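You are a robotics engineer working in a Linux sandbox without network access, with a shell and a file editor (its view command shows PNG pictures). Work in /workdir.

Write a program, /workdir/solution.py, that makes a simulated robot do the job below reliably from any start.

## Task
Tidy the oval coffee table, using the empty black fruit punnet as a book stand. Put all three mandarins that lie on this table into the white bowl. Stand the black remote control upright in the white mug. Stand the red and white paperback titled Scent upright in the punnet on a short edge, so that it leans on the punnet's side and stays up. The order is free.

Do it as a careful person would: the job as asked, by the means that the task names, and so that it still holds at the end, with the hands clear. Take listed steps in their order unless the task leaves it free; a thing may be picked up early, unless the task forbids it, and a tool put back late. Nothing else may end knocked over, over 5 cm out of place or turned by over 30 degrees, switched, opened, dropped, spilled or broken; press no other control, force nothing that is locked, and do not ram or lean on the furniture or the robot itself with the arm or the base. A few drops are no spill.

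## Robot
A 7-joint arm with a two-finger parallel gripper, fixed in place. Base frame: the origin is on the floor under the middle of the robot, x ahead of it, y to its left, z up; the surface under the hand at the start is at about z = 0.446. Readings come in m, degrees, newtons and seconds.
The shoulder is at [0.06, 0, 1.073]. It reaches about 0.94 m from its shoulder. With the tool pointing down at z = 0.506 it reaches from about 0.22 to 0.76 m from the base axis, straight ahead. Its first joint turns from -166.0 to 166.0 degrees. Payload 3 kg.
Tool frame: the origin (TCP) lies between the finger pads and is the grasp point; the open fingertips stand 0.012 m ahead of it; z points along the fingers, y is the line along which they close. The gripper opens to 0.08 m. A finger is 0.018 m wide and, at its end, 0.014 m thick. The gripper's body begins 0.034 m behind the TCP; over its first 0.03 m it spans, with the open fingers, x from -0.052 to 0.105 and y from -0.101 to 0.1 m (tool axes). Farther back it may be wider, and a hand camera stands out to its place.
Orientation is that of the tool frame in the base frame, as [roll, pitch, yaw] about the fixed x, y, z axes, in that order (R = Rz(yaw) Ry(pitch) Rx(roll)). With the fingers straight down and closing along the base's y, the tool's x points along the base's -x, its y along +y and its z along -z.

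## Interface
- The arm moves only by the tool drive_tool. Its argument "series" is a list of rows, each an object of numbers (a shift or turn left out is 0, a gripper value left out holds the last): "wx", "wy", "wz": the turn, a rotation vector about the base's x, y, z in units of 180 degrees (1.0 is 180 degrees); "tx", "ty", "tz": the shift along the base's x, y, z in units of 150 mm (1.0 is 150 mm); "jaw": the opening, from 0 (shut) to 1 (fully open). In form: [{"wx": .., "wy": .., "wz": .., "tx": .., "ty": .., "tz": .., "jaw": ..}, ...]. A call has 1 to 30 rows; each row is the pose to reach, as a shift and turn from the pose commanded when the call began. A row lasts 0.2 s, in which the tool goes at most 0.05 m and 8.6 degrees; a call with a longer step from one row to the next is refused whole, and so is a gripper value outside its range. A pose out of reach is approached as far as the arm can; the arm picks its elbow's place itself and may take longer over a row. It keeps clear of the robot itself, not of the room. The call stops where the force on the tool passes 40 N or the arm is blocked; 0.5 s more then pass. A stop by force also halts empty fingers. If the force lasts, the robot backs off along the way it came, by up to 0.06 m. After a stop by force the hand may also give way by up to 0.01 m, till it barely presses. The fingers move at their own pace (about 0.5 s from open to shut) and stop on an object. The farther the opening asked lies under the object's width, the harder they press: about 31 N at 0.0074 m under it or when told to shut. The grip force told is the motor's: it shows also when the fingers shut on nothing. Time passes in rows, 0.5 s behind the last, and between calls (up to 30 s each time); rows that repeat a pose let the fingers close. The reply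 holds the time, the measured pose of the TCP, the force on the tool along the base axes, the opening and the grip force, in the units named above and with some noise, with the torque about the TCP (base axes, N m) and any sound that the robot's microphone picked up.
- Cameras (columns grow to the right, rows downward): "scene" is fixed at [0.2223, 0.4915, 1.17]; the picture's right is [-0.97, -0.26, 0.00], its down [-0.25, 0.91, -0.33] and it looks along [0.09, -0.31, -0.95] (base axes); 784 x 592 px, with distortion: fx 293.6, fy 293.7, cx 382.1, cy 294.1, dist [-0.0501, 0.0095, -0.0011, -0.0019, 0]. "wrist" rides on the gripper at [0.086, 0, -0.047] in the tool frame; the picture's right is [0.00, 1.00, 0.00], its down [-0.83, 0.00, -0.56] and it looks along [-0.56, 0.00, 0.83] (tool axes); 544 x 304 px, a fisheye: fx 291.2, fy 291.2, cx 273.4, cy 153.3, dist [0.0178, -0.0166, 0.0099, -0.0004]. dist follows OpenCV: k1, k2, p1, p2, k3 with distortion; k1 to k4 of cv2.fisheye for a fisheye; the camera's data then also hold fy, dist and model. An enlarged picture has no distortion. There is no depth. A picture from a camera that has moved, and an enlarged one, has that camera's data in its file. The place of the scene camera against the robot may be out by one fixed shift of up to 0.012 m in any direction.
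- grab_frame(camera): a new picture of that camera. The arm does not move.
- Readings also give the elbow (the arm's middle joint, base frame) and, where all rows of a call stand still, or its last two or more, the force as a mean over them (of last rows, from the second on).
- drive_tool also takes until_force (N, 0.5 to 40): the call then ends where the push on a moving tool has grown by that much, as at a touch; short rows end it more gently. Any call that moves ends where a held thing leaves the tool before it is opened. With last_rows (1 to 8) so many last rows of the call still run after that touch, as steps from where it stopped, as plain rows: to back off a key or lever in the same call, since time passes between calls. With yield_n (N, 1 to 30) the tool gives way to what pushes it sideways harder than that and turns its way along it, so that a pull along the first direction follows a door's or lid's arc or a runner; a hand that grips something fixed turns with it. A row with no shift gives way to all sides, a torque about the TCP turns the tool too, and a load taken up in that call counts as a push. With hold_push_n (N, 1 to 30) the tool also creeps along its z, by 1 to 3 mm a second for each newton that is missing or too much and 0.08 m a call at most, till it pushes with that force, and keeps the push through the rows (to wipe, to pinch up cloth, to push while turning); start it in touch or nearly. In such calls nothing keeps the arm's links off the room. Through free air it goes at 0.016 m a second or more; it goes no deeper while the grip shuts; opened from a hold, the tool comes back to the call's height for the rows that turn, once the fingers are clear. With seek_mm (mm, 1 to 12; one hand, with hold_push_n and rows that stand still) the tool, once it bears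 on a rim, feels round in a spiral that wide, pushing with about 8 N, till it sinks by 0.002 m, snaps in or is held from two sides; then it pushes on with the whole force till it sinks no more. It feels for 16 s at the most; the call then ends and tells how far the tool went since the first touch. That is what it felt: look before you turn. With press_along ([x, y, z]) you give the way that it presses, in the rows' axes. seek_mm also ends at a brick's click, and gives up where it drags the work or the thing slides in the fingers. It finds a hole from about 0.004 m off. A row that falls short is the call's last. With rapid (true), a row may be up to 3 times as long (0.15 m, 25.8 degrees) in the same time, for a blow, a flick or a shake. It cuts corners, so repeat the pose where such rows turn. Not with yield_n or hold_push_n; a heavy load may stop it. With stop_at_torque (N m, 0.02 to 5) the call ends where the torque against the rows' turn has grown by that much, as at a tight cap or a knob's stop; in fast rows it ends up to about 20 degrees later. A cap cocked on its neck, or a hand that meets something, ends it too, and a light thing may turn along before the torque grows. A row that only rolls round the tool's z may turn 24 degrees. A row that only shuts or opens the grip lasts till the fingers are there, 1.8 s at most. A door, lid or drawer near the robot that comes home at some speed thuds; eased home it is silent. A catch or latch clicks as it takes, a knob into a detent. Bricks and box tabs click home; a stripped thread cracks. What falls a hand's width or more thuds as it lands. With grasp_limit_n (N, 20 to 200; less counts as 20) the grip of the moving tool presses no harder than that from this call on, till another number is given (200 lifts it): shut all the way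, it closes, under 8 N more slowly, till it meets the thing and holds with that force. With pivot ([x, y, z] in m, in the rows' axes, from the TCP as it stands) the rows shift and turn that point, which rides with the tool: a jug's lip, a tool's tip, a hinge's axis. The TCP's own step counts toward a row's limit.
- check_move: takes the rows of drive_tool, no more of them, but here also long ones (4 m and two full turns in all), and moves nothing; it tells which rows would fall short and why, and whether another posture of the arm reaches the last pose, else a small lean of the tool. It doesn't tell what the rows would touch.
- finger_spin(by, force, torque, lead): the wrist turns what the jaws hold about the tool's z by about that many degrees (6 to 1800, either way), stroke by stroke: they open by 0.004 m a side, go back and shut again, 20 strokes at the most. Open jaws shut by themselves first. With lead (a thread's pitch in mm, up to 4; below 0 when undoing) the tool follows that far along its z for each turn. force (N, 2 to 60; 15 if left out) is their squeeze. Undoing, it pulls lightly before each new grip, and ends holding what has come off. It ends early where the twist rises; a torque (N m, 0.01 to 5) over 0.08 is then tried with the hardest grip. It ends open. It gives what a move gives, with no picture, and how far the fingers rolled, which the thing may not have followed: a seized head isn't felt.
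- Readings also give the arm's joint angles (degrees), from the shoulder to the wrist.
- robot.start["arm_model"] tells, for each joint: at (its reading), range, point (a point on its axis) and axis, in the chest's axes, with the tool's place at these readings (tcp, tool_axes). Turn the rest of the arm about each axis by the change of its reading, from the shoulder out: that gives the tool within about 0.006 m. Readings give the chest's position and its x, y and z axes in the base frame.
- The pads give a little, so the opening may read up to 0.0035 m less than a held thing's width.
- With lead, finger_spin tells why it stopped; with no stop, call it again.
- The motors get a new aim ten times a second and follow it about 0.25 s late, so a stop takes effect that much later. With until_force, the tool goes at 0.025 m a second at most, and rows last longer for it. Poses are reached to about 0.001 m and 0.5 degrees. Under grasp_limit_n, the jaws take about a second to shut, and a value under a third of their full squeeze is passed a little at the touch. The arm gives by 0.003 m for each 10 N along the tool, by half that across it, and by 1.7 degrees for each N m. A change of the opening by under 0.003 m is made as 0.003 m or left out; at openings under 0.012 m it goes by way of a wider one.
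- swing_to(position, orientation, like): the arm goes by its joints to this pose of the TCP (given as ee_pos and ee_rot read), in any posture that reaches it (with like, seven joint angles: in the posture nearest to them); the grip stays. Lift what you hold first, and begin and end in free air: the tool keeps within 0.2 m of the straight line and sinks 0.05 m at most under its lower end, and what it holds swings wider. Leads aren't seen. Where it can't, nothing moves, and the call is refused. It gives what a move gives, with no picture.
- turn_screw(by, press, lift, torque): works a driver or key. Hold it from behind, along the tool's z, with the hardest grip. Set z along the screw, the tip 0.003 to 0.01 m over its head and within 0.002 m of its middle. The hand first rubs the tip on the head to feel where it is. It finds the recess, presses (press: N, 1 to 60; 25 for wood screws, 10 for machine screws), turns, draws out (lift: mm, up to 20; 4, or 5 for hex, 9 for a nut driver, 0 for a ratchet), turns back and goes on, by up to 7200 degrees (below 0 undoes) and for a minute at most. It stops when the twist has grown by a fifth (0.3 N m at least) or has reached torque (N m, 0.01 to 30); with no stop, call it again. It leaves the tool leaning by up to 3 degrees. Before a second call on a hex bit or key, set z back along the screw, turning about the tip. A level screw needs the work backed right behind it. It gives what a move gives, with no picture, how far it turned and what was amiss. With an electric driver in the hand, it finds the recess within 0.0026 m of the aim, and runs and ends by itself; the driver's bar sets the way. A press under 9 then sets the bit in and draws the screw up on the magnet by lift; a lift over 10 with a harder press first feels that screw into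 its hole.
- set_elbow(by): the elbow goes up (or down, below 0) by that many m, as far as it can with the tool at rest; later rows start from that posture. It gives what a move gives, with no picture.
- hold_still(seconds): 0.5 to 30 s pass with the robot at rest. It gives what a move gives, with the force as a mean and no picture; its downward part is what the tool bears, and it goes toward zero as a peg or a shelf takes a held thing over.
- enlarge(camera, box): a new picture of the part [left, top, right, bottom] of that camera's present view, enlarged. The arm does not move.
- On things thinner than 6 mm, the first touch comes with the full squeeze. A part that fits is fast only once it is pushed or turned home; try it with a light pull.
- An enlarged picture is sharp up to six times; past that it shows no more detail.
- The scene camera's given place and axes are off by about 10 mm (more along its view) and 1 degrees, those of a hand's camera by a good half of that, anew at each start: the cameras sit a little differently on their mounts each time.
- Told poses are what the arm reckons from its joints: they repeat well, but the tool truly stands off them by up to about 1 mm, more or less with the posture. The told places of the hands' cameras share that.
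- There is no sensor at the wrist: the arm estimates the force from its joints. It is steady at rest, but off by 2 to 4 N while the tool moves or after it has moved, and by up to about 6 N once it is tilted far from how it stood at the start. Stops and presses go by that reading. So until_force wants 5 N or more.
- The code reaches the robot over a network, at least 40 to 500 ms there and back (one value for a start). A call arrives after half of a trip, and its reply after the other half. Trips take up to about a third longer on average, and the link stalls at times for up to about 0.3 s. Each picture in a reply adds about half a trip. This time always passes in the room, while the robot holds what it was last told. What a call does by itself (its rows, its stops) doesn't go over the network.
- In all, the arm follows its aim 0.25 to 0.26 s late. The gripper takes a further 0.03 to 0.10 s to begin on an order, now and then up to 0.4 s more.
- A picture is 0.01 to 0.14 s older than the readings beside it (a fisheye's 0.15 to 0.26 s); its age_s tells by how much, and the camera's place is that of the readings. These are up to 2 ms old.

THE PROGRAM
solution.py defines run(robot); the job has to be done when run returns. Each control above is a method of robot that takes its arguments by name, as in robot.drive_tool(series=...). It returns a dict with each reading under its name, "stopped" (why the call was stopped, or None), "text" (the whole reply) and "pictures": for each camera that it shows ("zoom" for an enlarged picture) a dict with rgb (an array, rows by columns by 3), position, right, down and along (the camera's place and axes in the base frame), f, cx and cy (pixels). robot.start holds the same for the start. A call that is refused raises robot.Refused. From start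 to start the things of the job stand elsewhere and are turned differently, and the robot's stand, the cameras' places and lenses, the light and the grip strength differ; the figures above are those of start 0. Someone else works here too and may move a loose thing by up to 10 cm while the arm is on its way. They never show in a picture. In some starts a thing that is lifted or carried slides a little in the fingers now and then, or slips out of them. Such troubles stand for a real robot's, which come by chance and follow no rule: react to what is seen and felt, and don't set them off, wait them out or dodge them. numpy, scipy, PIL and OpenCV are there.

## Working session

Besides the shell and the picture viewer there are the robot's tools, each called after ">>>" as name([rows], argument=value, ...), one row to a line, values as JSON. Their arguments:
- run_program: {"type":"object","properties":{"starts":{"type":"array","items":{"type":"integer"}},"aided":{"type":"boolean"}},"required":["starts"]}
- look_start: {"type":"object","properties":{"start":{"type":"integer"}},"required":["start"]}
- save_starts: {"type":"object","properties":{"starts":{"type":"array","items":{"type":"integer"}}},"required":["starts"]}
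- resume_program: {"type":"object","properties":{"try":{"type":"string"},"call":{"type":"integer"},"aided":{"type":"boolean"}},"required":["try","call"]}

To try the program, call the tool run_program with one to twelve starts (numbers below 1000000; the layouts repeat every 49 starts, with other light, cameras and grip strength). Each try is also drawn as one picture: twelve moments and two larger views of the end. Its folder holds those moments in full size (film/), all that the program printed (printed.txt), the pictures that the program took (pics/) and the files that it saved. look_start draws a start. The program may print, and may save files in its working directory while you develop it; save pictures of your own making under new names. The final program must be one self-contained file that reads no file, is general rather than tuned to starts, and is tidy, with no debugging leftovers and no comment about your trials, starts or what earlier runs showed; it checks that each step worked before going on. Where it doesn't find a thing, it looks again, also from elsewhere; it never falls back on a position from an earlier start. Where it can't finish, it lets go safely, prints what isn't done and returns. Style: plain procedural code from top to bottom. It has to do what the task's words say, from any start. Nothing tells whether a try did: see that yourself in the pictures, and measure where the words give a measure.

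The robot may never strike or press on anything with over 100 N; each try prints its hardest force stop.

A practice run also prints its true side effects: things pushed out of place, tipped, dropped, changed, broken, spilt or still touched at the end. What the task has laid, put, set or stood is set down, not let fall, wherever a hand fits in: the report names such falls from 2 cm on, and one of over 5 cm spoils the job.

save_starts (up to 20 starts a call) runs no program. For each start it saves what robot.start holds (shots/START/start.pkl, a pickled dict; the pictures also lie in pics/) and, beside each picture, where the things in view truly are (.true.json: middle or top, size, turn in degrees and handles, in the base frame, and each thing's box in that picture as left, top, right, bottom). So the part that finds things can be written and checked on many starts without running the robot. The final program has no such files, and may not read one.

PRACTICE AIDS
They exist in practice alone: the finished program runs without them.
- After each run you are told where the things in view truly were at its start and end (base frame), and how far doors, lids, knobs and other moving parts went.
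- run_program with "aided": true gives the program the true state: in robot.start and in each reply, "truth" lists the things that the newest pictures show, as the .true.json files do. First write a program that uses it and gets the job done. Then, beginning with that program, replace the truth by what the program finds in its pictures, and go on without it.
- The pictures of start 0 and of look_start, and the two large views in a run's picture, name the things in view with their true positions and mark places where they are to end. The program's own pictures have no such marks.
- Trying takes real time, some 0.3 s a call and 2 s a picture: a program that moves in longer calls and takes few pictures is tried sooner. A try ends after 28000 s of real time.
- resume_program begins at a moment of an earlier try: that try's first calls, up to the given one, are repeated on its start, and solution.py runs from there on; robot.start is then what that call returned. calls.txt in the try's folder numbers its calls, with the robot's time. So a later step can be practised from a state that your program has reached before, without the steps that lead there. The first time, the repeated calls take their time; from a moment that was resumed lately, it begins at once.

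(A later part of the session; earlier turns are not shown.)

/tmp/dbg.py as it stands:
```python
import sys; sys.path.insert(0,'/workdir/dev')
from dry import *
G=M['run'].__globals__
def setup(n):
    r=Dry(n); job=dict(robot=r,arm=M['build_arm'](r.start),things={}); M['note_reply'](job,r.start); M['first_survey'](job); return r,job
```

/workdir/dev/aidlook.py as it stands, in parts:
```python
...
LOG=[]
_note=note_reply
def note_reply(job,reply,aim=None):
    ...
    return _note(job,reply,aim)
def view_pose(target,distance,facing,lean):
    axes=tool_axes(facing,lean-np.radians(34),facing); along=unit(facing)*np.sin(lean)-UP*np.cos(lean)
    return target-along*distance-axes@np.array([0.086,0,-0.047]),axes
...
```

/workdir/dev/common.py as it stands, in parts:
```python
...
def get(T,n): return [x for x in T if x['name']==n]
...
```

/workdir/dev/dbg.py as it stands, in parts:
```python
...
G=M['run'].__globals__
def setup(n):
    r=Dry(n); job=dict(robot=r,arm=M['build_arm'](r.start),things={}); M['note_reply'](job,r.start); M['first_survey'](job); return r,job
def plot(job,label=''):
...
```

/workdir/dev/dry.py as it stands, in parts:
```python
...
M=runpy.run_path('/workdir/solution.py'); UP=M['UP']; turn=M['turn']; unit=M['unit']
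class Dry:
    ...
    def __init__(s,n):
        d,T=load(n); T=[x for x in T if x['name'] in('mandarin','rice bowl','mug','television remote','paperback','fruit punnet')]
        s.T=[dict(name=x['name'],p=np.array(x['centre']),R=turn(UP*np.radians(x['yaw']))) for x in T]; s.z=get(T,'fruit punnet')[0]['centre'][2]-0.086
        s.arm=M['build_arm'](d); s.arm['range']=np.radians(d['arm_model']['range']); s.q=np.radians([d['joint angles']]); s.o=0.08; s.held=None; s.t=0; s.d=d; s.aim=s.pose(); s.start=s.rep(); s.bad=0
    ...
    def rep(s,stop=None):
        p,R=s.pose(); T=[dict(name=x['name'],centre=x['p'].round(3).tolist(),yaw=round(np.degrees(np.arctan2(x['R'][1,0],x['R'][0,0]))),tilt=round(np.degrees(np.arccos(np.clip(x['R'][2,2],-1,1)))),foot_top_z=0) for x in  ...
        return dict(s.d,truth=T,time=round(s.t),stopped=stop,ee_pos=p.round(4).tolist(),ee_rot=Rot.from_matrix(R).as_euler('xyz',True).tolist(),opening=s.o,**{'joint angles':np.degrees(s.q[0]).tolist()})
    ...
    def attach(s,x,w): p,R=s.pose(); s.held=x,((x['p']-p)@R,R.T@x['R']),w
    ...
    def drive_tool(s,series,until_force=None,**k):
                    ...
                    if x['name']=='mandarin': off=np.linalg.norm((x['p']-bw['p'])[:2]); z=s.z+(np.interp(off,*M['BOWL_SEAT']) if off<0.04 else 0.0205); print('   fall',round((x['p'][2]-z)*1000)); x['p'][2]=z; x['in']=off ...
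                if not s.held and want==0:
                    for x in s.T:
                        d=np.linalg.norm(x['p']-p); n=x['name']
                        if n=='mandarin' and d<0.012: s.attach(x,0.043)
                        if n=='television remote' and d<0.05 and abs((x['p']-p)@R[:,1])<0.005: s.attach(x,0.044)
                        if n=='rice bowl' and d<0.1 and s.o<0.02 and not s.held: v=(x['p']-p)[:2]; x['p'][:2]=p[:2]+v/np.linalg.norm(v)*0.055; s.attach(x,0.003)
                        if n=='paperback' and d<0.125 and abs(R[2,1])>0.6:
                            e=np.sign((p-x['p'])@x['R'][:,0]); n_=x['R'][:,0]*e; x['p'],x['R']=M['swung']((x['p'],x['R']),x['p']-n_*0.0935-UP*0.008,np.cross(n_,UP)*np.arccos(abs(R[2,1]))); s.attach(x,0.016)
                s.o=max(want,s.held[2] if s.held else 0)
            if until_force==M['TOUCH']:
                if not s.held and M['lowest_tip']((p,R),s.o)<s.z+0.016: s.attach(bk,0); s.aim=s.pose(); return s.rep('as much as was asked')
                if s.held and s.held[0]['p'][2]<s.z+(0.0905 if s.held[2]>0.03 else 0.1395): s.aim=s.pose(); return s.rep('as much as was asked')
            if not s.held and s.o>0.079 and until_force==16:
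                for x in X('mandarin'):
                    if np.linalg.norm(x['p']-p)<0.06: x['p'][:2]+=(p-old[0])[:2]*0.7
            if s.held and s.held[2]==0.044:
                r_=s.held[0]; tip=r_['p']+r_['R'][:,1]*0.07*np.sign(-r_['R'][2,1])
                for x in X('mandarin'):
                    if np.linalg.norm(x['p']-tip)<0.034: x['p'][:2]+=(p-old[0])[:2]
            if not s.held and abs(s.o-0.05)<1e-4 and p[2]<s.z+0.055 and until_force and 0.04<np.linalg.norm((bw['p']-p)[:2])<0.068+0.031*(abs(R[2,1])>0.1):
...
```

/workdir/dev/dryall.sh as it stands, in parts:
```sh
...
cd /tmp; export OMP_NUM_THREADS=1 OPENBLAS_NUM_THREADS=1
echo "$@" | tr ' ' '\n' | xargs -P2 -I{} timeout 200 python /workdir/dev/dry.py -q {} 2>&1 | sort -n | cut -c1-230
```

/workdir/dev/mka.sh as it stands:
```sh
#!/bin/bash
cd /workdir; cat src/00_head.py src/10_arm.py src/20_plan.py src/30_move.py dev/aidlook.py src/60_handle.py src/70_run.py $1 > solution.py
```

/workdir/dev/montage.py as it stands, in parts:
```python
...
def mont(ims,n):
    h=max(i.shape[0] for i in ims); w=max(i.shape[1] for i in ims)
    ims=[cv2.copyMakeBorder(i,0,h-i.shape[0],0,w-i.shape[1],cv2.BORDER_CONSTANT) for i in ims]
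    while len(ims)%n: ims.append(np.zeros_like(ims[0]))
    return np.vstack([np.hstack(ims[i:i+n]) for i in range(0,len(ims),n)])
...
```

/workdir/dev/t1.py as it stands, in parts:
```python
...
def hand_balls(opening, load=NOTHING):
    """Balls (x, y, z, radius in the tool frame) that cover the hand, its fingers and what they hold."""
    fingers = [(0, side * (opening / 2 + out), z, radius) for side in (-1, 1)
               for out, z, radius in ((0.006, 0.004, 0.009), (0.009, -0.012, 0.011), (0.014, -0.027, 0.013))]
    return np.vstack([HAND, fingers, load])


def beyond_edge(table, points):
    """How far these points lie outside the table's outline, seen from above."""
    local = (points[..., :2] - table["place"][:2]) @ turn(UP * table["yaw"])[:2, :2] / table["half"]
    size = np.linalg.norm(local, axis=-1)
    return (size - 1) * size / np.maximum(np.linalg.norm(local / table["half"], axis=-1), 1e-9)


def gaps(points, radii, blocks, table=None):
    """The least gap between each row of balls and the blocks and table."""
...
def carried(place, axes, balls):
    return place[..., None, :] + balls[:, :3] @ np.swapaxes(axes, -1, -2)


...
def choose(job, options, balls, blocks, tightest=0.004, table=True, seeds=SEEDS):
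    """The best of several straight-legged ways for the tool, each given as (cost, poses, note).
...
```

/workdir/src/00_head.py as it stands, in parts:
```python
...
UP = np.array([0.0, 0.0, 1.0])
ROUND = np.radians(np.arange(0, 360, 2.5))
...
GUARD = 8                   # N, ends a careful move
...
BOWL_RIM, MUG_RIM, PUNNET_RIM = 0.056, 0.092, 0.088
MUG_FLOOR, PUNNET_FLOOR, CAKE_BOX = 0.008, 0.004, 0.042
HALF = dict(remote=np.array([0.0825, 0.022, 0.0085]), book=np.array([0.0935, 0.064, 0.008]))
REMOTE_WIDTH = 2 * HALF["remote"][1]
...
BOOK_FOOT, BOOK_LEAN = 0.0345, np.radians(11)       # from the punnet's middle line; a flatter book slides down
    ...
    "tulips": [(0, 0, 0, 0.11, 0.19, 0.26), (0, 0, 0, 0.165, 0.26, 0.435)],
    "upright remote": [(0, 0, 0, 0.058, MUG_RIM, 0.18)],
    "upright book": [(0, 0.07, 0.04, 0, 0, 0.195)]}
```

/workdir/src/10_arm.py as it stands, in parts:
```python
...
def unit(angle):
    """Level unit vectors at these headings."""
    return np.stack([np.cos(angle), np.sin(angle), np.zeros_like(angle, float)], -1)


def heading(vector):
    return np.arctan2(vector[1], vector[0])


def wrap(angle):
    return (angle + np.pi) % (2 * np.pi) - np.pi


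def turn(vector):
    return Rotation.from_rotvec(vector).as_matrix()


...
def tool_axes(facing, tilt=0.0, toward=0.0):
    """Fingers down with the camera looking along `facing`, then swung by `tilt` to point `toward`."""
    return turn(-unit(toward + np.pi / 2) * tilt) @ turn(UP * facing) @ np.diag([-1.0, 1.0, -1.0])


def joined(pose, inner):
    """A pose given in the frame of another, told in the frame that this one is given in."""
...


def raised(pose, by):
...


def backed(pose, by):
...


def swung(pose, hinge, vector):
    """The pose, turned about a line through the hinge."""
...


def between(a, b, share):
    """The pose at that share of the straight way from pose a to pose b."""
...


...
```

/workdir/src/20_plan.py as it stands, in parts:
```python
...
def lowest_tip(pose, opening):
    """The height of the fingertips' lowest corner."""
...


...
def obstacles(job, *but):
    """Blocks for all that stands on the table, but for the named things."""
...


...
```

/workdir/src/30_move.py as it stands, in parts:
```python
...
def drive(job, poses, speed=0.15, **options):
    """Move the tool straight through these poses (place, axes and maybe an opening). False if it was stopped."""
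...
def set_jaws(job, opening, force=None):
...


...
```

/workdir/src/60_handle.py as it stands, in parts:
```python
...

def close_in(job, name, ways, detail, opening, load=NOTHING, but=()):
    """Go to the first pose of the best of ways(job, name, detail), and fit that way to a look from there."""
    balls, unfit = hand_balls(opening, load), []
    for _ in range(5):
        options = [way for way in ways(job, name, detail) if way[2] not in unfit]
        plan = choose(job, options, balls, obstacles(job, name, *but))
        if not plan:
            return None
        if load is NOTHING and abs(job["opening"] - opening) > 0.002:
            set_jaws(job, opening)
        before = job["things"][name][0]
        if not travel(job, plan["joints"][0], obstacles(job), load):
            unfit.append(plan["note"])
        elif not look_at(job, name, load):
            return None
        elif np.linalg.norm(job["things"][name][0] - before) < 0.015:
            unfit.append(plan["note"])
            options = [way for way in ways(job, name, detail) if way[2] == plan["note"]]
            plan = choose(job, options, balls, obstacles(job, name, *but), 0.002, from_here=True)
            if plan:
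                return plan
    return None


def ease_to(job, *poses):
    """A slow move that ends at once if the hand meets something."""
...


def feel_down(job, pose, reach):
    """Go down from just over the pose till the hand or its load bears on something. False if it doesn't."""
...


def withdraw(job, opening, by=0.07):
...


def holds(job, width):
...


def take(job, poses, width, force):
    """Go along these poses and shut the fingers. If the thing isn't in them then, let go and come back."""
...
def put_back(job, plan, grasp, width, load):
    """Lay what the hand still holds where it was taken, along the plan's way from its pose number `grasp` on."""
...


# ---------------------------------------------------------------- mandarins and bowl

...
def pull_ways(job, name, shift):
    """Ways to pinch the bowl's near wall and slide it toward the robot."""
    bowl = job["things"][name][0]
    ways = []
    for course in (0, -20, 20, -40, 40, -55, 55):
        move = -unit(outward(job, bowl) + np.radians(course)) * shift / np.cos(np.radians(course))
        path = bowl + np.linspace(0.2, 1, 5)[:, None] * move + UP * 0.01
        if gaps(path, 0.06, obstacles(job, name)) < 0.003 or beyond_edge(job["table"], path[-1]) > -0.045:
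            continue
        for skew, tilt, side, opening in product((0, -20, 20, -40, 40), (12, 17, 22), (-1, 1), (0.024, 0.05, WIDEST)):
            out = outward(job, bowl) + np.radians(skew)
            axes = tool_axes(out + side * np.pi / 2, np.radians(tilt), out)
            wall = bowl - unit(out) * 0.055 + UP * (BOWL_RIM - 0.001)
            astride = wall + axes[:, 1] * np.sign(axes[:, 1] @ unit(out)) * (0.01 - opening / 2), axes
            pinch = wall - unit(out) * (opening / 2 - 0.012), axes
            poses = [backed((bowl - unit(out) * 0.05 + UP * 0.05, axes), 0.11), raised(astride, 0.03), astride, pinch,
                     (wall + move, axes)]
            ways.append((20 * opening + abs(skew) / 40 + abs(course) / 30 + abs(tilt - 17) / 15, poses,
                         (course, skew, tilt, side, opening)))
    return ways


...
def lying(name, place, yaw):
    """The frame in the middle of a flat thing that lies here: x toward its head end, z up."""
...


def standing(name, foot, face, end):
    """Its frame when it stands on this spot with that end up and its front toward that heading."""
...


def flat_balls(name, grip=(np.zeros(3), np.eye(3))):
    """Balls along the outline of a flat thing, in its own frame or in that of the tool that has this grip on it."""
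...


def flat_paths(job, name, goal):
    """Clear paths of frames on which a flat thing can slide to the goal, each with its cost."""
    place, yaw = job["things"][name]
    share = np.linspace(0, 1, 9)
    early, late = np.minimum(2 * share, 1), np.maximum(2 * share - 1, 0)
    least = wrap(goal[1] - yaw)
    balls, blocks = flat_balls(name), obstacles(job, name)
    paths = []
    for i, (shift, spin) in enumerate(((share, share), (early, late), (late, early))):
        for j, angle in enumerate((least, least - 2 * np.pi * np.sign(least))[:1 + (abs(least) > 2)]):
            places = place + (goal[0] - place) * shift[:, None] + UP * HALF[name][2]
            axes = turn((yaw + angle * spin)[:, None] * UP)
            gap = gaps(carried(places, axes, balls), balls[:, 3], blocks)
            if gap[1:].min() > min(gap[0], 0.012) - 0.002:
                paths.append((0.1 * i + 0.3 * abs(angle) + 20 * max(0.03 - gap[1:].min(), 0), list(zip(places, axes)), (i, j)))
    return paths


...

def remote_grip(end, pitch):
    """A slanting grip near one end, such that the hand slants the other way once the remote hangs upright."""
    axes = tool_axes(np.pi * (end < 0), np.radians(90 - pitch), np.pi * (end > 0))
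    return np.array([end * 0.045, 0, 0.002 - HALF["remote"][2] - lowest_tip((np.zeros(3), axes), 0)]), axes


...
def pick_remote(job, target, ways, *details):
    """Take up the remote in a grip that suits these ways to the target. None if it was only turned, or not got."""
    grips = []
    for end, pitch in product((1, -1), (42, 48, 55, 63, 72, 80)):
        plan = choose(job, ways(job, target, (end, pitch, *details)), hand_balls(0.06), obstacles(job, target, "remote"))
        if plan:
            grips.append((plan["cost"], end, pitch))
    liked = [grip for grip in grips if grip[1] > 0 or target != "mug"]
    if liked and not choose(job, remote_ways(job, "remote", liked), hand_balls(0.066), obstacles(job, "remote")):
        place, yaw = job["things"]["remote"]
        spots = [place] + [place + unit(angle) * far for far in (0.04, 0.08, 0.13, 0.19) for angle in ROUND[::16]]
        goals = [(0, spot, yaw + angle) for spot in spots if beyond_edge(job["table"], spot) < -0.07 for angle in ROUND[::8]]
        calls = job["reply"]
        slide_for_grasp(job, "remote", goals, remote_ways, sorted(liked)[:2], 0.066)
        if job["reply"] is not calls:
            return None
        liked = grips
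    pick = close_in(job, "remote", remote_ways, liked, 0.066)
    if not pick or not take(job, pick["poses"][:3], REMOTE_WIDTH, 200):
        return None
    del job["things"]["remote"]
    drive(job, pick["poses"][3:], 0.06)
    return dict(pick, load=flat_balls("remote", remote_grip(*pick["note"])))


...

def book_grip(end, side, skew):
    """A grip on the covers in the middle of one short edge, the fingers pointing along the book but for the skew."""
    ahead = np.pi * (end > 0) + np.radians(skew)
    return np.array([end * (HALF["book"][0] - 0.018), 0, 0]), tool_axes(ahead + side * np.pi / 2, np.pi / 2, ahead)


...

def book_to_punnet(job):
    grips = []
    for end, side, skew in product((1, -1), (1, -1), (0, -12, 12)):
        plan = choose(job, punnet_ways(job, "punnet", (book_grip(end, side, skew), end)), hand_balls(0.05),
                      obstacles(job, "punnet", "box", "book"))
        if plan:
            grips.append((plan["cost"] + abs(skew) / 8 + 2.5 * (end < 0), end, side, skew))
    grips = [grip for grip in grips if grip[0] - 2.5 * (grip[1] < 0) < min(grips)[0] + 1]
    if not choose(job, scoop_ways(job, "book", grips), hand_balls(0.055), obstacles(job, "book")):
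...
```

```bash
cd /workdir; python - <<'E'
s=open('src/60_handle.py').read()
a=s.index('def flat_paths'); b=s.index('def remote_grip')
s=s[:a]+'''def slide_gaps(job, name, places, yaws):
    """The gap between a flat thing and the other things, at each of these places."""
    balls = flat_balls(name)
    return gaps(carried(places + UP * HALF[name][2], turn(np.outer(yaws, UP)), balls), balls[:, 3], obstacles(job, name))


def close_in_to_slide(job, name, goals, slides, ways, grips, opening):
    """Get ready to slide a flat thing to the best goal (cost, place and yaw, detail) at which it can be grasped."""
    options = []
    for i, (cost, goal, _) in enumerate(goals):
        there = dict(job, things={**job["things"], name: goal})
        options += [(cost + way[0], way[1], i) for way in ways(there, name, grips)]
    for _ in range(8):
        grasp = choose(job, options, hand_balls(opening), obstacles(job, name), 0.012)
        plan = grasp and close_in(job, name, slides, goals[grasp["note"]][2], 0.07)
        if plan or not grasp:
            return plan
        options = [option for option in options if option[2] != grasp["note"]]
    return None


# ---------------------------------------------------------------- remote and mug

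def slide_paths(job, name, goal):
    """Clear paths of frames on which the remote can slide to the goal, each with its cost."""
    place, yaw = job["things"][name]
    share = np.linspace(0, 1, 9)
    early, late = np.minimum(2 * share, 1), np.maximum(2 * share - 1, 0)
    least = wrap(goal[1] - yaw)
    paths = []
    for i, (shift, spin) in enumerate(((share, share), (early, late), (late, early))):
        for j, angle in enumerate((least, least - 2 * np.pi * np.sign(least))[:1 + (abs(least) > 2)]):
            places, yaws = place + (goal[0] - place) * shift[:, None], yaw + angle * spin
            gap = slide_gaps(job, name, places, yaws)
            if gap[1:].min() > min(gap[0], 0.012) - 0.002:
                cost = 0.1 * i + 0.3 * abs(angle) + 3 * np.linalg.norm(goal[0] - place) + 20 * max(0.03 - gap[1:].min(), 0)
                paths.append((cost, [lying(name, *spot) for spot in zip(places, yaws)], (i, j)))
    return paths


def slide_ways(job, name, goal):
    """Ways to slide the remote over the table, held by its sides."""
    ways = []
    for (cost, frames, path), facing, tilt, along in product(slide_paths(job, name, goal), (0, np.pi), (0, -20, 20, -35, 35),
                                                             (0, -0.025, 0.025, -0.055, 0.055)):
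        axes = tool_axes(facing, np.radians(tilt), facing)
        grip = np.array([along, 0, 0.0025 - HALF[name][2] - lowest_tip((np.zeros(3), axes), 0)]), axes
        poses = [joined(frame, grip) for frame in frames]
        hover = backed(joined(frames[0], (np.zeros(3), axes)), 0.15)
        ways.append((cost + abs(tilt) / 35 + 15 * abs(along), [hover, backed(poses[0], 0.035)] + poses,
                     (path, facing, tilt, along)))
    return ways


def turn_remote(job, grips):
    """Slide and turn the remote till it lies right for one of these grips."""
    place, yaw = job["things"]["remote"]
    spots = [place] + [place + unit(angle) * far for far in (0.04, 0.08, 0.13, 0.19) for angle in ROUND[::16]]
    goals = []
    for goal in product([spot for spot in spots if beyond_edge(job["table"], spot) < -0.07], yaw + ROUND[::8]):
        costs = [path[0] for path in slide_paths(job, "remote", goal)]
        if costs:
            goals.append((min(costs), goal, goal))
    plan = close_in_to_slide(job, "remote", goals, slide_ways, remote_ways, grips, 0.066)
    if plan and take(job, plan["poses"][:3], REMOTE_WIDTH, 20):
        drive(job, [raised(pose, 0.001) for pose in plan["poses"][2:]], 0.06)
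        withdraw(job, 0.06)


'''+s[b:]
a=s.index('        place, yaw = job["things"]["remote"]\n        spots = [place] + [place + unit(angle) * far for far in (0.04, 0.08, 0.13, 0.19) for angle in ROUND[::16]]\n        goals = [(0, spot'); b=s.index('        if job["reply"] is not calls')
s=s[:a]+'''        calls = job["reply"]
        turn_remote(job, sorted(liked)[:2])
'''+s[b:]
a=s.index('def book_grip')
s=s[:a]+'''def book_grip(end, side, aside, skew):
    """A grip on the covers by one short edge, that far aside of its middle, pointing along the book but for the skew."""
    ahead = np.pi * (end > 0) + np.radians(skew)
    return end * np.array([HALF["book"][0] - BITE, aside, 0]), tool_axes(ahead + side * np.pi / 2, np.pi / 2, ahead)


def punnet_ways(job, name, held):
    place, yaw = job["things"][name]
    ways = []
    for wall, front in product((-np.pi / 2, np.pi / 2), (0, np.pi)):
        side = unit(yaw + wall)
        foot = place + UP * PUNNET_FLOOR + side * BOOK_FOOT
        pose = joined(standing("book", foot, yaw + wall + front, held[0]), book_grip(*held))
        leaning = swung(pose, foot + side * HALF["book"][2], np.cross(UP, side) * BOOK_LEAN)
        ways.append((0.3 * (front == 0) + 2 * beyond_edge(job["table"], foot + side * 0.2),
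                     [raised(pose, PUNNET_RIM + 0.025), raised(pose, 0.05), pose, leaning, backed(leaning, 0.07)], (wall, front)))
    return ways


def book_grips(job):
    """The grips in which the book can be stood in the punnet, each with its cost."""
    corner = HALF["book"][1] - BITE
    bites = [(0, skew) for skew in (0, -15, 15)] + [(way * corner, way * skew) for way in (-1, 1) for skew in range(15, 106, 15)]
    grips = []
    for end, side, bite in product((1, -1), (1, -1), bites):
        held = end, side, *bite
        plan = choose(job, punnet_ways(job, "punnet", held), hand_balls(0.05), obstacles(job, "box", "book"))
        if plan:
            grips.append((plan["cost"] + 0.5 * (end < 0) + 8 * abs(bite[0]), held))
    return grips


def scoop_ways(job, name, grips):
    """Ways to get a finger under the part that overhangs, raise the book on its far edge and stand it up."""
    place, yaw = job["things"][name]
    frame = lying(name, place, yaw)
    corners = place + np.array(list(product((-1, 1), (-1, 1), (0,)))) * HALF[name] @ frame[1].T
    ways = []
    for cost, held in grips:
        flat = joined(frame, book_grip(*held))
        ahead, below = flat[1][:, 2], flat[0] - UP * HALF[name][2]
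        hinge = np.cross(UP, ahead)
        room = beyond_edge(job["table"], below + ahead * 0.007 + np.outer((-0.009, 0.009), hinge)).min()
        if room < 0.01:
            continue
        near, far = below - ahead * BITE, below + ahead * ((corners - below) @ ahead).max()
        for pitch in np.radians((20, 28, 36)):
            lifted = swung(flat, far, hinge * pitch)
            under = swung(flat, near, hinge * pitch)[0] + turn(hinge * pitch) @ UP * 0.014, lifted[1]
            back = under[0] - ahead * 0.05, under[1]
            hover = backed(swung(flat, near, hinge * np.radians(55)), 0.16)
            lifts = [raised(swung(flat, far, hinge * angle), 0.012) for angle in np.linspace(pitch, np.pi / 2, 5)]
            ways.append((cost + 2 * pitch + 80 * max(0.022 - room, 0),
                         [hover, back, under, lifted, *lifts, raised(lifts[-1], 0.05)], (held, pitch)))
    return ways


def shove_ways(job, name, leg):
    """Ways to push the book along a course to a place, with both fingertips against the edge behind it."""
    course, goal = leg
    place, yaw = job["things"][name]
    quarter = round(wrap(course - yaw) / (np.pi / 2))
    normal, (depth, width) = yaw + quarter * np.pi / 2, np.roll(HALF[name][:2], quarter)
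    move = unit(course) * ((goal - place) @ unit(course))
    ways = []
    for facing, tilt, aside in product((0, np.pi), (0, -15, 15, -28, 30), (0, -0.018, 0.018)):
        axes = tool_axes(normal + facing, np.radians(tilt), normal)
        along = np.clip(aside - depth * np.tan(course - normal), 0.048 - width, width - 0.048)
        tips = place - unit(normal) * (depth + 0.009) + unit(normal + np.pi / 2) * along - axes[:, 2] * 0.008, axes
        tips = raised(tips, place[2] + 0.005 - lowest_tip(tips, 0))
        begin, end = (tips[0] - unit(normal) * 0.014, axes), (tips[0] + move, axes)
        hover = backed((place - unit(normal) * 0.03, axes), 0.2)
        ways.append((abs(tilt) / 25 + 25 * abs(aside), [hover, backed(begin, 0.04), begin, between(begin, end, 0.5), end],
                     (facing, tilt, aside)))
    return ways


def edge_legs(job, place, yaw):
    """Straight pushes (cost, course, place) that leave the book overhanging, with its weight safely on the table."""
    legs = []
    for quarter, skew in product(range(4), (0, -10, 10, -20, 20)):
        course = yaw + np.radians(90 * quarter + skew)
        places = place + unit(course) * np.arange(0, 0.4, 0.002)[:, None]
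        gap = slide_gaps(job, "book", places, np.full(len(places), yaw))
        for margin in (0.055, 0.045, 0.036, 0.028):
            end = np.argmax(beyond_edge(job["table"], places) > -margin)
            if end > 2 and gap[1:end].min() > min(gap[0], 0.012) - 0.002:
                legs.append((abs(skew) / 25 + 0.004 * end + 40 * max(0.045 - margin, 0), course, places[end]))
    return legs


def shove_book(job, grips):
    """Push the book till it overhangs the table where it can be grasped, or first to a place from where that works."""
    place, yaw = job["things"]["book"]
    direct = [(cost, (goal, yaw), (course, goal)) for cost, course, goal in edge_legs(job, place, yaw)]
    roundabout = []
    for quarter, skew, far in product(range(4), (0, -20, 20), (0.06, 0.12, 0.2)):
        course = yaw + np.radians(90 * quarter + skew)
        places = place + unit(course) * np.linspace(0.02, far, 8)[:, None]
        if beyond_edge(job["table"], places[-1]) < -0.07 and slide_gaps(job, "book", places, np.full(8, yaw)).min() > 0.01:
            roundabout += [(cost + 2 * far, (goal, yaw), (course, places[-1])) for cost, _, goal in edge_legs(job, places[-1], yaw)[1::3]]
    for goals in (direct, roundabout):
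        legs = {(leg[0], *leg[1]): leg for _, _, leg in goals}
        able = [key for key, leg in legs.items() if choose(job, shove_ways(job, "book", leg), hand_balls(0.07), obstacles(job, "book"))]
        goals = [goal for goal in goals if (goal[2][0], *goal[2][1]) in able]
        calls = job["reply"]
        plan = close_in_to_slide(job, "book", goals, shove_ways, scoop_ways, grips, 0.055)
        if plan:
            begin, _, end = plan["poses"][2:]
            drive(job, plan["poses"][:2]) and ease_to(job, begin) and drive(job, [end], 0.025, until_force=2 * GUARD)
            back = job["aim"][0] - unit(heading(end[0] - begin[0])) * 0.008, job["aim"][1]
            drive(job, [back, backed(back, 0.02)], 0.04) and drive(job, [backed(back, 0.07)])
        if job["reply"] is not calls:
            return


def book_to_punnet(job):
    grips = book_grips(job)
    if not choose(job, scoop_ways(job, "book", grips), hand_balls(0.055), obstacles(job, "book")):
        return shove_book(job, grips)
    pick = close_in(job, "book", scoop_ways, grips, 0.055)
    if not pick:
        return
    poses, held, width = pick["poses"], pick["note"][0], 2 * HALF["book"][2]
    steps = [between(*poses[2:4], share) + (0.055 - 0.033 * share,) for share in np.linspace(0, 1, 13)[1:]]
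    if drive(job, poses[:2]) and ease_to(job, poses[2]) and drive(job, steps, 0.04):
        set_jaws(job, 0, 200)
    if not holds(job, width):
        drive(job, [poses[2] + (0.055,), poses[1]], 0.04) and drive(job, poses[:1])
        return
    del job["things"]["book"]
    load = flat_balls("book", book_grip(*held))
    plan = drive(job, poses[4:], 0.1) and close_in(job, "punnet", punnet_ways, held, width, load, ["box"])
    if plan and drive(job, plan["poses"][:1]):
        feel_down(job, plan["poses"][2], 0.012)
        higher = job["pose"][0][2] - plan["poses"][2][0][2]
        if higher < 0.025:
            drive(job, [raised(plan["poses"][3], higher)], 0.03)
            for opening in (0.021, 0.028):
                set_jaws(job, opening)
            return withdraw(job, 0.05)
        drive(job, plan["poses"][:1], 0.06)
    put_back(job, pick, 3, width, load)
'''
open('src/60_handle.py','w').write(s)
s=open('src/00_head.py').read()
import re
s=re.sub(r'OVERHANG = .*\n','BITE = 0.018                # how far inside the book\'s edges the fingers hold it\n',s)
open('src/00_head.py','w').write(s)
s=open('dev/dry.py').read()
s=s.replace('''            if until_force==M['TOUCH']:
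                if not s.held and M['lowest_tip']((p,R),s.o)<s.z+0.016: s.attach(bk,0); s.aim=s.pose(); return s.rep('as much as was asked')
''','''            if not s.held and until_force==16 and abs(s.o-0.07)<1e-4:
                q=np.abs((p+R[:,2]*0.008-bk['p'])@bk['R'])
                if q[0]<0.0935+0.0085 and q[1]<0.064+0.0085: bk['p'][:2]+=(p-old[0])[:2]
            if until_force==M['TOUCH']:
''')
s=s.replace("e=np.sign((p-x['p'])@x['R'][:,0]); n_=x['R'][:,0]*e; x['p'],x['R']=M['swung']((x['p'],x['R']),x['p']-n_*0.0935-UP*0.008","n_=-unit(M['heading'](R[:,2])); x['p'],x['R']=M['swung']((x['p'],x['R']),x['p']-n_*(np.abs(n_@x['R'])@[0.0935,0.064,0])-UP*0.008")
s=s.replace("d<0.125","d<0.15")
open('dev/dry.py','w').write(s)
s=open('dev/aidlook.py').read()
a=s.index('_note=note_reply'); b=s.index('def view_pose'); s=s[:a]+s[b:]
open('dev/aidlook.py','w').write(s)
E
cat > dev/wrap.py <<'E'


import sys as _sys, time as _time
_run,_close_in=run,close_in
def close_in(job,name,ways,*a,**k):
    p=_close_in(job,name,ways,*a,**k)
    if not hasattr(job['robot'],'T'): print('  ~',name,ways.__name__,p and (str(p['note']).replace('np.float64',''),'c%.2f slack %.2f room %.3f gap %.3f'%(p['cost'],p['slack'],p['room'],p['gap'])))
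    return p
class _Logged:
    def __init__(s,r): s.r=r; s.start=r.start; s.Refused=r.Refused; s.n=0
    def __getattr__(s,n):
        if n=='T': raise AttributeError
        def f(**k):
            r=getattr(s.r,n)(**k); s.n+=1
            if n in('drive_tool','swing_to'):
                st=r['stopped']
                print('   #%d'%s.n,n[:5],r['time'],len(k.get('series',[])),k.get('until_force',''),r['ee_pos'],'F',r['ft_force'],'o',r['opening'],'q',np.round(r['joint angles']).astype(int).tolist(),'like %s'%np.round(k['like']).astype(int).tolist() if 'like' in k and np.abs(np.array(k['like'])-r['joint angles']).max()>8 else '','STOP '+st[:100] if st else '')
            return r
        return f
def run(robot):
    if hasattr(robot,'T'): return _run(robot)
    out=_sys.stdout; _sys.stdout=open('log.txt','w',buffering=1)
    try: _run(_Logged(robot))
    finally: _sys.stdout=out; print(' '.join(l.split()[1][:4] if l.startswith('STEP') else l.strip() for l in open('log.txt') if not l.startswith(' '))[-400:],'cpu %d'%_time.process_time())
E
sed -i 's#src/70_run.py \$1#src/70_run.py $1 dev/wrap.py#' dev/mka.sh; bash dev/mka.sh
cat > /tmp/b.py <<'E'
exec(open('/workdir/dev/dbg.py').read())
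L=[]
oc=G['close_in']
def ci(job,name,ways,*a,**k):
    p=oc(job,name,ways,*a,**k); L.append(ways.__name__[:5]+' '+str(p and (np.round(np.hstack(p['note']),2).tolist() if name=='book' else '','c%.1f s%.2f r%.3f'%(p['cost'],p['slack'],p['room']))).replace("'",'').replace('.0,',',').replace(' ','')); return p
G['close_in']=ci
for n in map(int,sys.argv[1:]):
  L.clear(); t=time.time()
  with contextlib.redirect_stdout(io.StringIO()):
    r,job=setup(n); th=job['things']; r.T=[x for x in r.T if x['name'] not in('mandarin','television remote')]; th.pop('remote'); M['survey'](job); th['upright remote']=th['mug']
    for i in range(4):
        L.append('m%.3f'%-M['beyond_edge'](job['table'],th['book'][0])); M['book_to_punnet'](job); M['survey'](job)
        if 'book' not in th: break
  print(n,'%.0fs'%(time.time()-t),'OK' if 'book' not in th else 'FAIL',*L,flush=True)
E
cd /tmp; export OMP_NUM_THREADS=1 OPENBLAS_NUM_THREADS=1; seq 0 48 | timeout 570 xargs -P2 -n5 python b.py 2>&1 | sort -n | cut -c1-200
```

```text
  p=_close_in(job,name,ways,*a,**k)
  p=_close_in(job,name,ways,*a,**k)
  p=_close_in(job,name,ways,*a,**k)
  p=_close_in(job,name,ways,*a,**k)
/workdir/solution.py:1132: UserWarning: Gimbal lock detected. Setting third angle to zero since it is not possible to uniquely determine all angles.
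/workdir/solution.py:1132: UserWarning: Gimbal lock detected. Setting third angle to zero since it is not possible to uniquely determine all angles.
/workdir/solution.py:1132: UserWarning: Gimbal lock detected. Setting third angle to zero since it is not possible to uniquely determine all angles.
/workdir/solution.py:1132: UserWarning: Gimbal lock detected. Setting third angle to zero since it is not possible to uniquely determine all angles.
0 10s OK m0.144 shove ([3.14,0,0.0],c0.0s0.25r0.063) m0.051 scoop ([1,-1,-0.05,-15,0.49],c1.1s0.21r0.067) punne (,c-0.5s0.54r0.078)
1 11s OK m0.105 shove ([0,0,0],c0.6s0.28r0.036) m0.055 scoop ([-1,-1,0.05,60,0.35],c2.5s0.18r0.057) punne (,c0.3s0.44r0.077)
2 8s OK m0.136 shove ([0,-15,0],c1.5s0.25r0.029) m0.053 scoop ([-1,1,-0.05,-45,0.49],c1.9s0.23r0.059) punne (,c-0.3s0.17r0.074)
3 9s OK m0.167 shove ([0,-28,0],c2.8s0.05r0.079) m0.045 scoop ([-1,-1,0.05,30,0.35],c1.7s0.16r0.052) punne (,c-0.5s0.41r0.087)
4 9s OK m0.175 shove ([3.14,0,0.0],c0.1s0.18r0.065) m0.037 scoop ([-1,-1,-0.05,-15,0.35],c2.3s0.14r0.055) punne (,c-0.5s0.58r0.082)
5 8s OK m0.124 shove ([3.14,0,0.0],c0.3s0.19r0.050) m0.032 scoop ([1,1,0.05,30,0.35],c2.9s0.03r0.038) punne (,c-0.2s0.44r0.067)
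6 9s OK m0.201 shove ([3.14,-15,0.0],c0.7s0.18r0.067) m0.041 scoop ([-1,1,-0.05,-75,0.49],c1.9s0.20r0.053) punne (,c-0.5s0.36r0.084)
7 9s OK m0.144 shove ([3.14,-15,0.0],c0.6s0.20r0.059) m0.045 scoop ([-1,-1,0.05,30,0.49],c2.0s0.23r0.067) punne (,c-0.2s0.23r0.068)
8 9s OK m0.154 shove ([3.14,-15,0.0],c0.7s0.21r0.057) m0.040 scoop ([-1,-1,0,0,0.35],c1.0s0.18r0.067) punne (,c-0.5s0.55r0.087)
9 9s OK m0.125 shove ([3.14,0,0.0],c0.5s0.26r0.069) m0.031 scoop ([-1,-1,0,15,0.63],c1.5s0.17r0.068) punne (,c-0.5s0.62r0.087)
10 11s OK m0.141 shove ([3.14,0,0.0],c0.0s0.34r0.061) m0.023 scoop ([-1,1,-0.05,-15,0.49],c3.0s0.15r0.021) punne (,c-0.5s0.43r0.062)
11 9s OK m0.071 shove ([3.14,0,0.0],c0.0s0.29r0.066) m0.027 scoop ([-1,-1,-0.05,-15,0.63],c2.2s0.20r0.057) punne (,c-0.5s0.49r0.075)
12 8s OK m0.136 shove ([0,-28,0],c1.4s0.19r0.050) m0.041 scoop ([1,-1,0,15,0.63],c0.9s0.29r0.068) punne (,c-0.5s0.81r0.087)
13 10s OK m0.088 shove ([0,-15,0],c1.1s0.21r0.039) m0.044 scoop ([1,-1,0.05,30,0.49],c1.7s0.17r0.067) punne (,c-0.2s0.24r0.067)
14 9s OK m0.101 shove ([0,-15,0],c0.9s0.29r0.047) m0.041 scoop ([1,-1,0.05,30,0.35],c1.6s0.11r0.041) punne (,c-0.5s0.61r0.086)
15 8s OK m0.108 shove ([3.14,-15,0.0],c2.0s0.10r0.029) m0.043 scoop ([-1,1,0.05,45,0.35],c3.1s0.13r0.047) punne (,c0.2s0.12r0.067)
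16 9s OK m0.097 shove ([3.14,0,0.0],c0.4s0.32r0.044) m0.023 scoop ([1,-1,-0.05,-15,0.49],c1.3s0.15r0.063) punne (,c-0.5s0.50r0.068)
17 9s OK m0.090 shove ([3.14,-15,0.0],c2.6s0.00r0.022) m0.024 scoop ([-1,1,0,15,0.49],c2.7s0.20r0.034) punne (,c-0.2s0.61r0.072)
18 9s OK m0.148 shove ([3.14,-15,0.0],c0.7s0.22r0.058) m0.045 scoop ([-1,-1,0,15,0.49],c1.2s0.18r0.067) punne (,c-0.5s0.68r0.087)
19 10s OK m0.101 shove ([0,-15,0],c0.6s0.30r0.066) m0.042 scoop ([-1,1,0.05,15,0.49],c3.3s0.13r0.017) punne (,c-0.2s0.62r0.068)
20 9s OK m0.205 shove ([0,-15,0],c0.6s0.20r0.063) m0.046 scoop ([1,-1,0.05,45,0.35],c1.9s0.16r0.060) punne (,c0.3s0.48r0.074)
21 11s OK m0.109 shove ([3.14,0,0.0],c0.0s0.31r0.060) m0.049 scoop ([1,-1,0.05,30,0.49],c1.5s0.26r0.067) punne (,c-0.2s0.23r0.068)
22 37s FAIL m0.086 m0.086 m0.086 m0.086
23 9s OK m0.178 shove ([3.14,0,0.0],c0.0s0.33r0.076) m0.022 scoop ([-1,-1,0.05,105,0.35],c3.5s0.19r0.059) punne (,c0.8s0.30r0.038)
24 9s OK m0.109 shove ([3.14,0,0.0],c0.7s0.29r0.033) m0.039 scoop ([-1,-1,-0.05,-15,0.35],c1.4s0.18r0.060) punne (,c-0.5s0.46r0.067)
25 9s OK m0.151 shove ([3.14,-15,0.0],c0.7s0.20r0.057) m0.041 scoop ([-1,-1,0.05,30,0.49],c1.7s0.19r0.067) punne (,c-0.3s0.16r0.086)
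26 7s OK m0.242 shove ([0,-28,0],c3.2s0.21r0.019) m0.039 scoop ([-1,-1,0,15,0.49],c1.3s0.18r0.067) punne (,c-0.5s0.84r0.087)
27 9s OK m0.125 shove ([3.14,-15,0.0],c0.9s0.19r0.048) m0.053 scoop ([-1,1,-0.05,-45,0.35],c2.3s0.11r0.043) punne (,c-0.5s0.34r0.075)
28 9s OK m0.076 shove ([3.14,0,0.0],c0.0s0.30r0.070) m0.027 scoop ([-1,-1,-0.05,-15,0.63],c2.0s0.18r0.067) punne (,c-0.5s0.54r0.076)
29 10s OK m0.091 shove ([3.14,0,0.0],c0.0s0.30r0.077) m0.040 scoop ([-1,-1,0.05,45,0.35],c2.9s0.08r0.056) punne (,c0.3s0.41r0.075)
30 11s OK m0.080 shove ([3.14,0,0.0],c0.2s0.30r0.053) m0.050 scoop ([1,1,-0.05,-15,0.35],c1.7s0.14r0.060) punne (,c-0.5s0.48r0.060)
31 10s OK m0.142 shove ([0,-15,0],c1.4s0.33r0.044) m0.039 scoop ([-1,-1,0,15,0.35],c1.0s0.17r0.065) punne (,c-0.5s0.76r0.086)
32 9s OK m0.082 shove ([3.14,0,0.0],c0.0s0.31r0.085) m0.032 scoop ([1,-1,-0.05,-15,0.63],c1.5s0.18r0.064) punne (,c-0.5s0.34r0.067)
33 17s OK m0.220 shove ([0,-28,0],c2.3s0.18r0.039) m0.172 shove ([0,0,0],c0.0s0.25r0.067) m0.023 scoop ([1,-1,0.05,90,0.49],c2.8s0.23r0.028) punne (,c-0.2s0.33r0.087)
34 12s OK m0.071 shove ([3.14,0,0.0],c0.0s0.25r0.075) m0.049 scoop ([-1,-1,0.05,45,0.35],c2.7s0.17r0.064) punne (,c0.3s0.38r0.076)
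35 10s OK m0.076 shove ([0,-15,0],c0.6s0.27r0.062) m0.054 scoop ([-1,-1,0.05,30,0.49],c1.5s0.23r0.067) punne (,c-0.5s0.56r0.087)
36 11s OK m0.151 shove ([3.14,0,0.0],c0.0s0.27r0.061) m0.042 scoop ([1,-1,0.05,90,0.35],c1.6s0.19r0.057) punne (,c0.1s0.17r0.056)
37 8s OK m0.153 shove ([0,-15,0],c1.8s0.23r0.057) m0.041 scoop ([-1,-1,0,15,0.35],c2.5s0.00r0.031) punne (,c-0.5s0.65r0.087)
38 10s OK m0.090 shove ([3.14,0,0.0],c0.4s0.28r0.044) m0.049 scoop ([-1,-1,0.05,45,0.49],c2.6s0.24r0.066) punne (,c0.4s0.18r0.076)
39 9s OK m0.092 shove ([3.14,0,0.0],c0.5s0.31r0.041) m0.022 scoop ([1,-1,-0.05,-30,0.63],c1.6s0.18r0.067) punne (,c-0.5s0.41r0.067)
40 12s OK m0.112 shove ([3.14,0,0.0],c0.1s0.20r0.058) m0.055 scoop ([-1,-1,0.05,60,0.63],c3.1s0.21r0.067) punne (,c0.3s0.25r0.084)
41 22s OK m0.198 shove ([0,-15,-0.02],c3.4s0.02r0.025) m0.122 shove ([0,-28,-0.02],c2.5s0.20r0.022) m0.050 scoop ([-1,1,0,0,0.49],c1.6s0.18r0.060) punne (,c-0.2s0.46r0.072)
42 10s OK m0.121 shove ([0,-15,0],c0.8s0.21r0.052) m0.044 scoop ([1,-1,0.05,75,0.49],c2.0s0.21r0.060) punne (,c0.3s0.22r0.081)
43 8s OK m0.225 shove ([3.14,-15,0.0],c1.8s0.04r0.045) m0.028 scoop ([-1,-1,-0.05,-15,0.35],c1.7s0.12r0.061) punne (,c-0.5s0.66r0.073)
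44 10s OK m0.086 shove ([3.14,0,0.0],c0.0s0.31r0.072) m0.044 scoop ([-1,-1,0.05,90,0.35],c2.8s0.16r0.062) punne (,c0.7s0.12r0.071)
45 11s OK m0.082 shove ([3.14,0,0.0],c0.0s0.27r0.088) m0.043 scoop ([-1,-1,0,15,0.35],c3.3s0.00r0.020) punne (,c-0.5s0.33r0.087)
46 9s OK m0.072 shove ([3.14,0,0.0],c0.0s0.34r0.065) m0.024 scoop ([-1,-1,-0.05,-15,0.49],c1.8s0.15r0.062) punne (,c-0.5s0.42r0.078)
47 10s OK m0.087 shove ([0,-15,0],c0.6s0.20r0.060) m0.053 scoop ([1,-1,0.05,90,0.49],c1.7s0.21r0.053) punne (,c-0.2s0.26r0.063)
48 10s OK m0.148 shove ([0,-15,0],c0.6s0.25r0.058) m0.039 scoop ([-1,-1,0.05,45,0.35],c2.5s0.15r0.057) punne (,c0.3s0.35r0.075)
```

```bash
cd /workdir; python - <<'E'
s=open('src/60_handle.py').read()
s=s.replace("for skew in (0, -15, 15)] + [(way * corner, way * skew) for way in (-1, 1) for skew in range(15, 106, 15)]","for skew in (0, -14, 14)] + [(way * corner, way * skew) for way in (-1, 1) for skew in range(0, 100, 14)]")
s=s.replace("0.5 * (end < 0) + 8 * abs(bite[0])","(end < 0) + 8 * abs(bite[0])")
s=s.replace("for margin in (0.055, 0.045, 0.036, 0.028):","for margin, risk in ((0.056, 0), (0.046, 0.2), (0.038, 0.8), (0.03, 2.5)):").replace("40 * max(0.045 - margin, 0)","risk")
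open('src/60_handle.py','w').write(s)
E
bash dev/mka.sh; cd /tmp; export OMP_NUM_THREADS=1 OPENBLAS_NUM_THREADS=1; python - <<'E'
exec(open('/workdir/dev/dbg.py').read())
ims=[plot(setup(n)[1],n) for n in (22,42,17)]
cv2.imwrite('/workdir/view/a.png',mont(ims,3))
r,job=setup(22); th=job['things']
for n in [n for n in th if 'mand' in n or n=='remote']: del th[n]
for q in range(4):
    c=th['book'][1]+q*np.pi/2; W=M['shove_ways'](job,'book',(c,th['book'][0]+unit(c)*0.04))
    print(q,round(np.degrees(M['wrap'](c-job['table']['yaw']))),[(b,bool(M['choose'](job,W,M['hand_balls'](0.07),M['obstacles'](job,'book',b)))) for b in ('x','tulips','vase')])
E
```

```text
0 1 [('x', True), ('tulips', True), ('vase', True)]
1 91 [('x', True), ('tulips', True), ('vase', True)]
2 -179 [('x', True), ('tulips', True), ('vase', True)]
3 -89 [('x', True), ('tulips', True), ('vase', True)]
```

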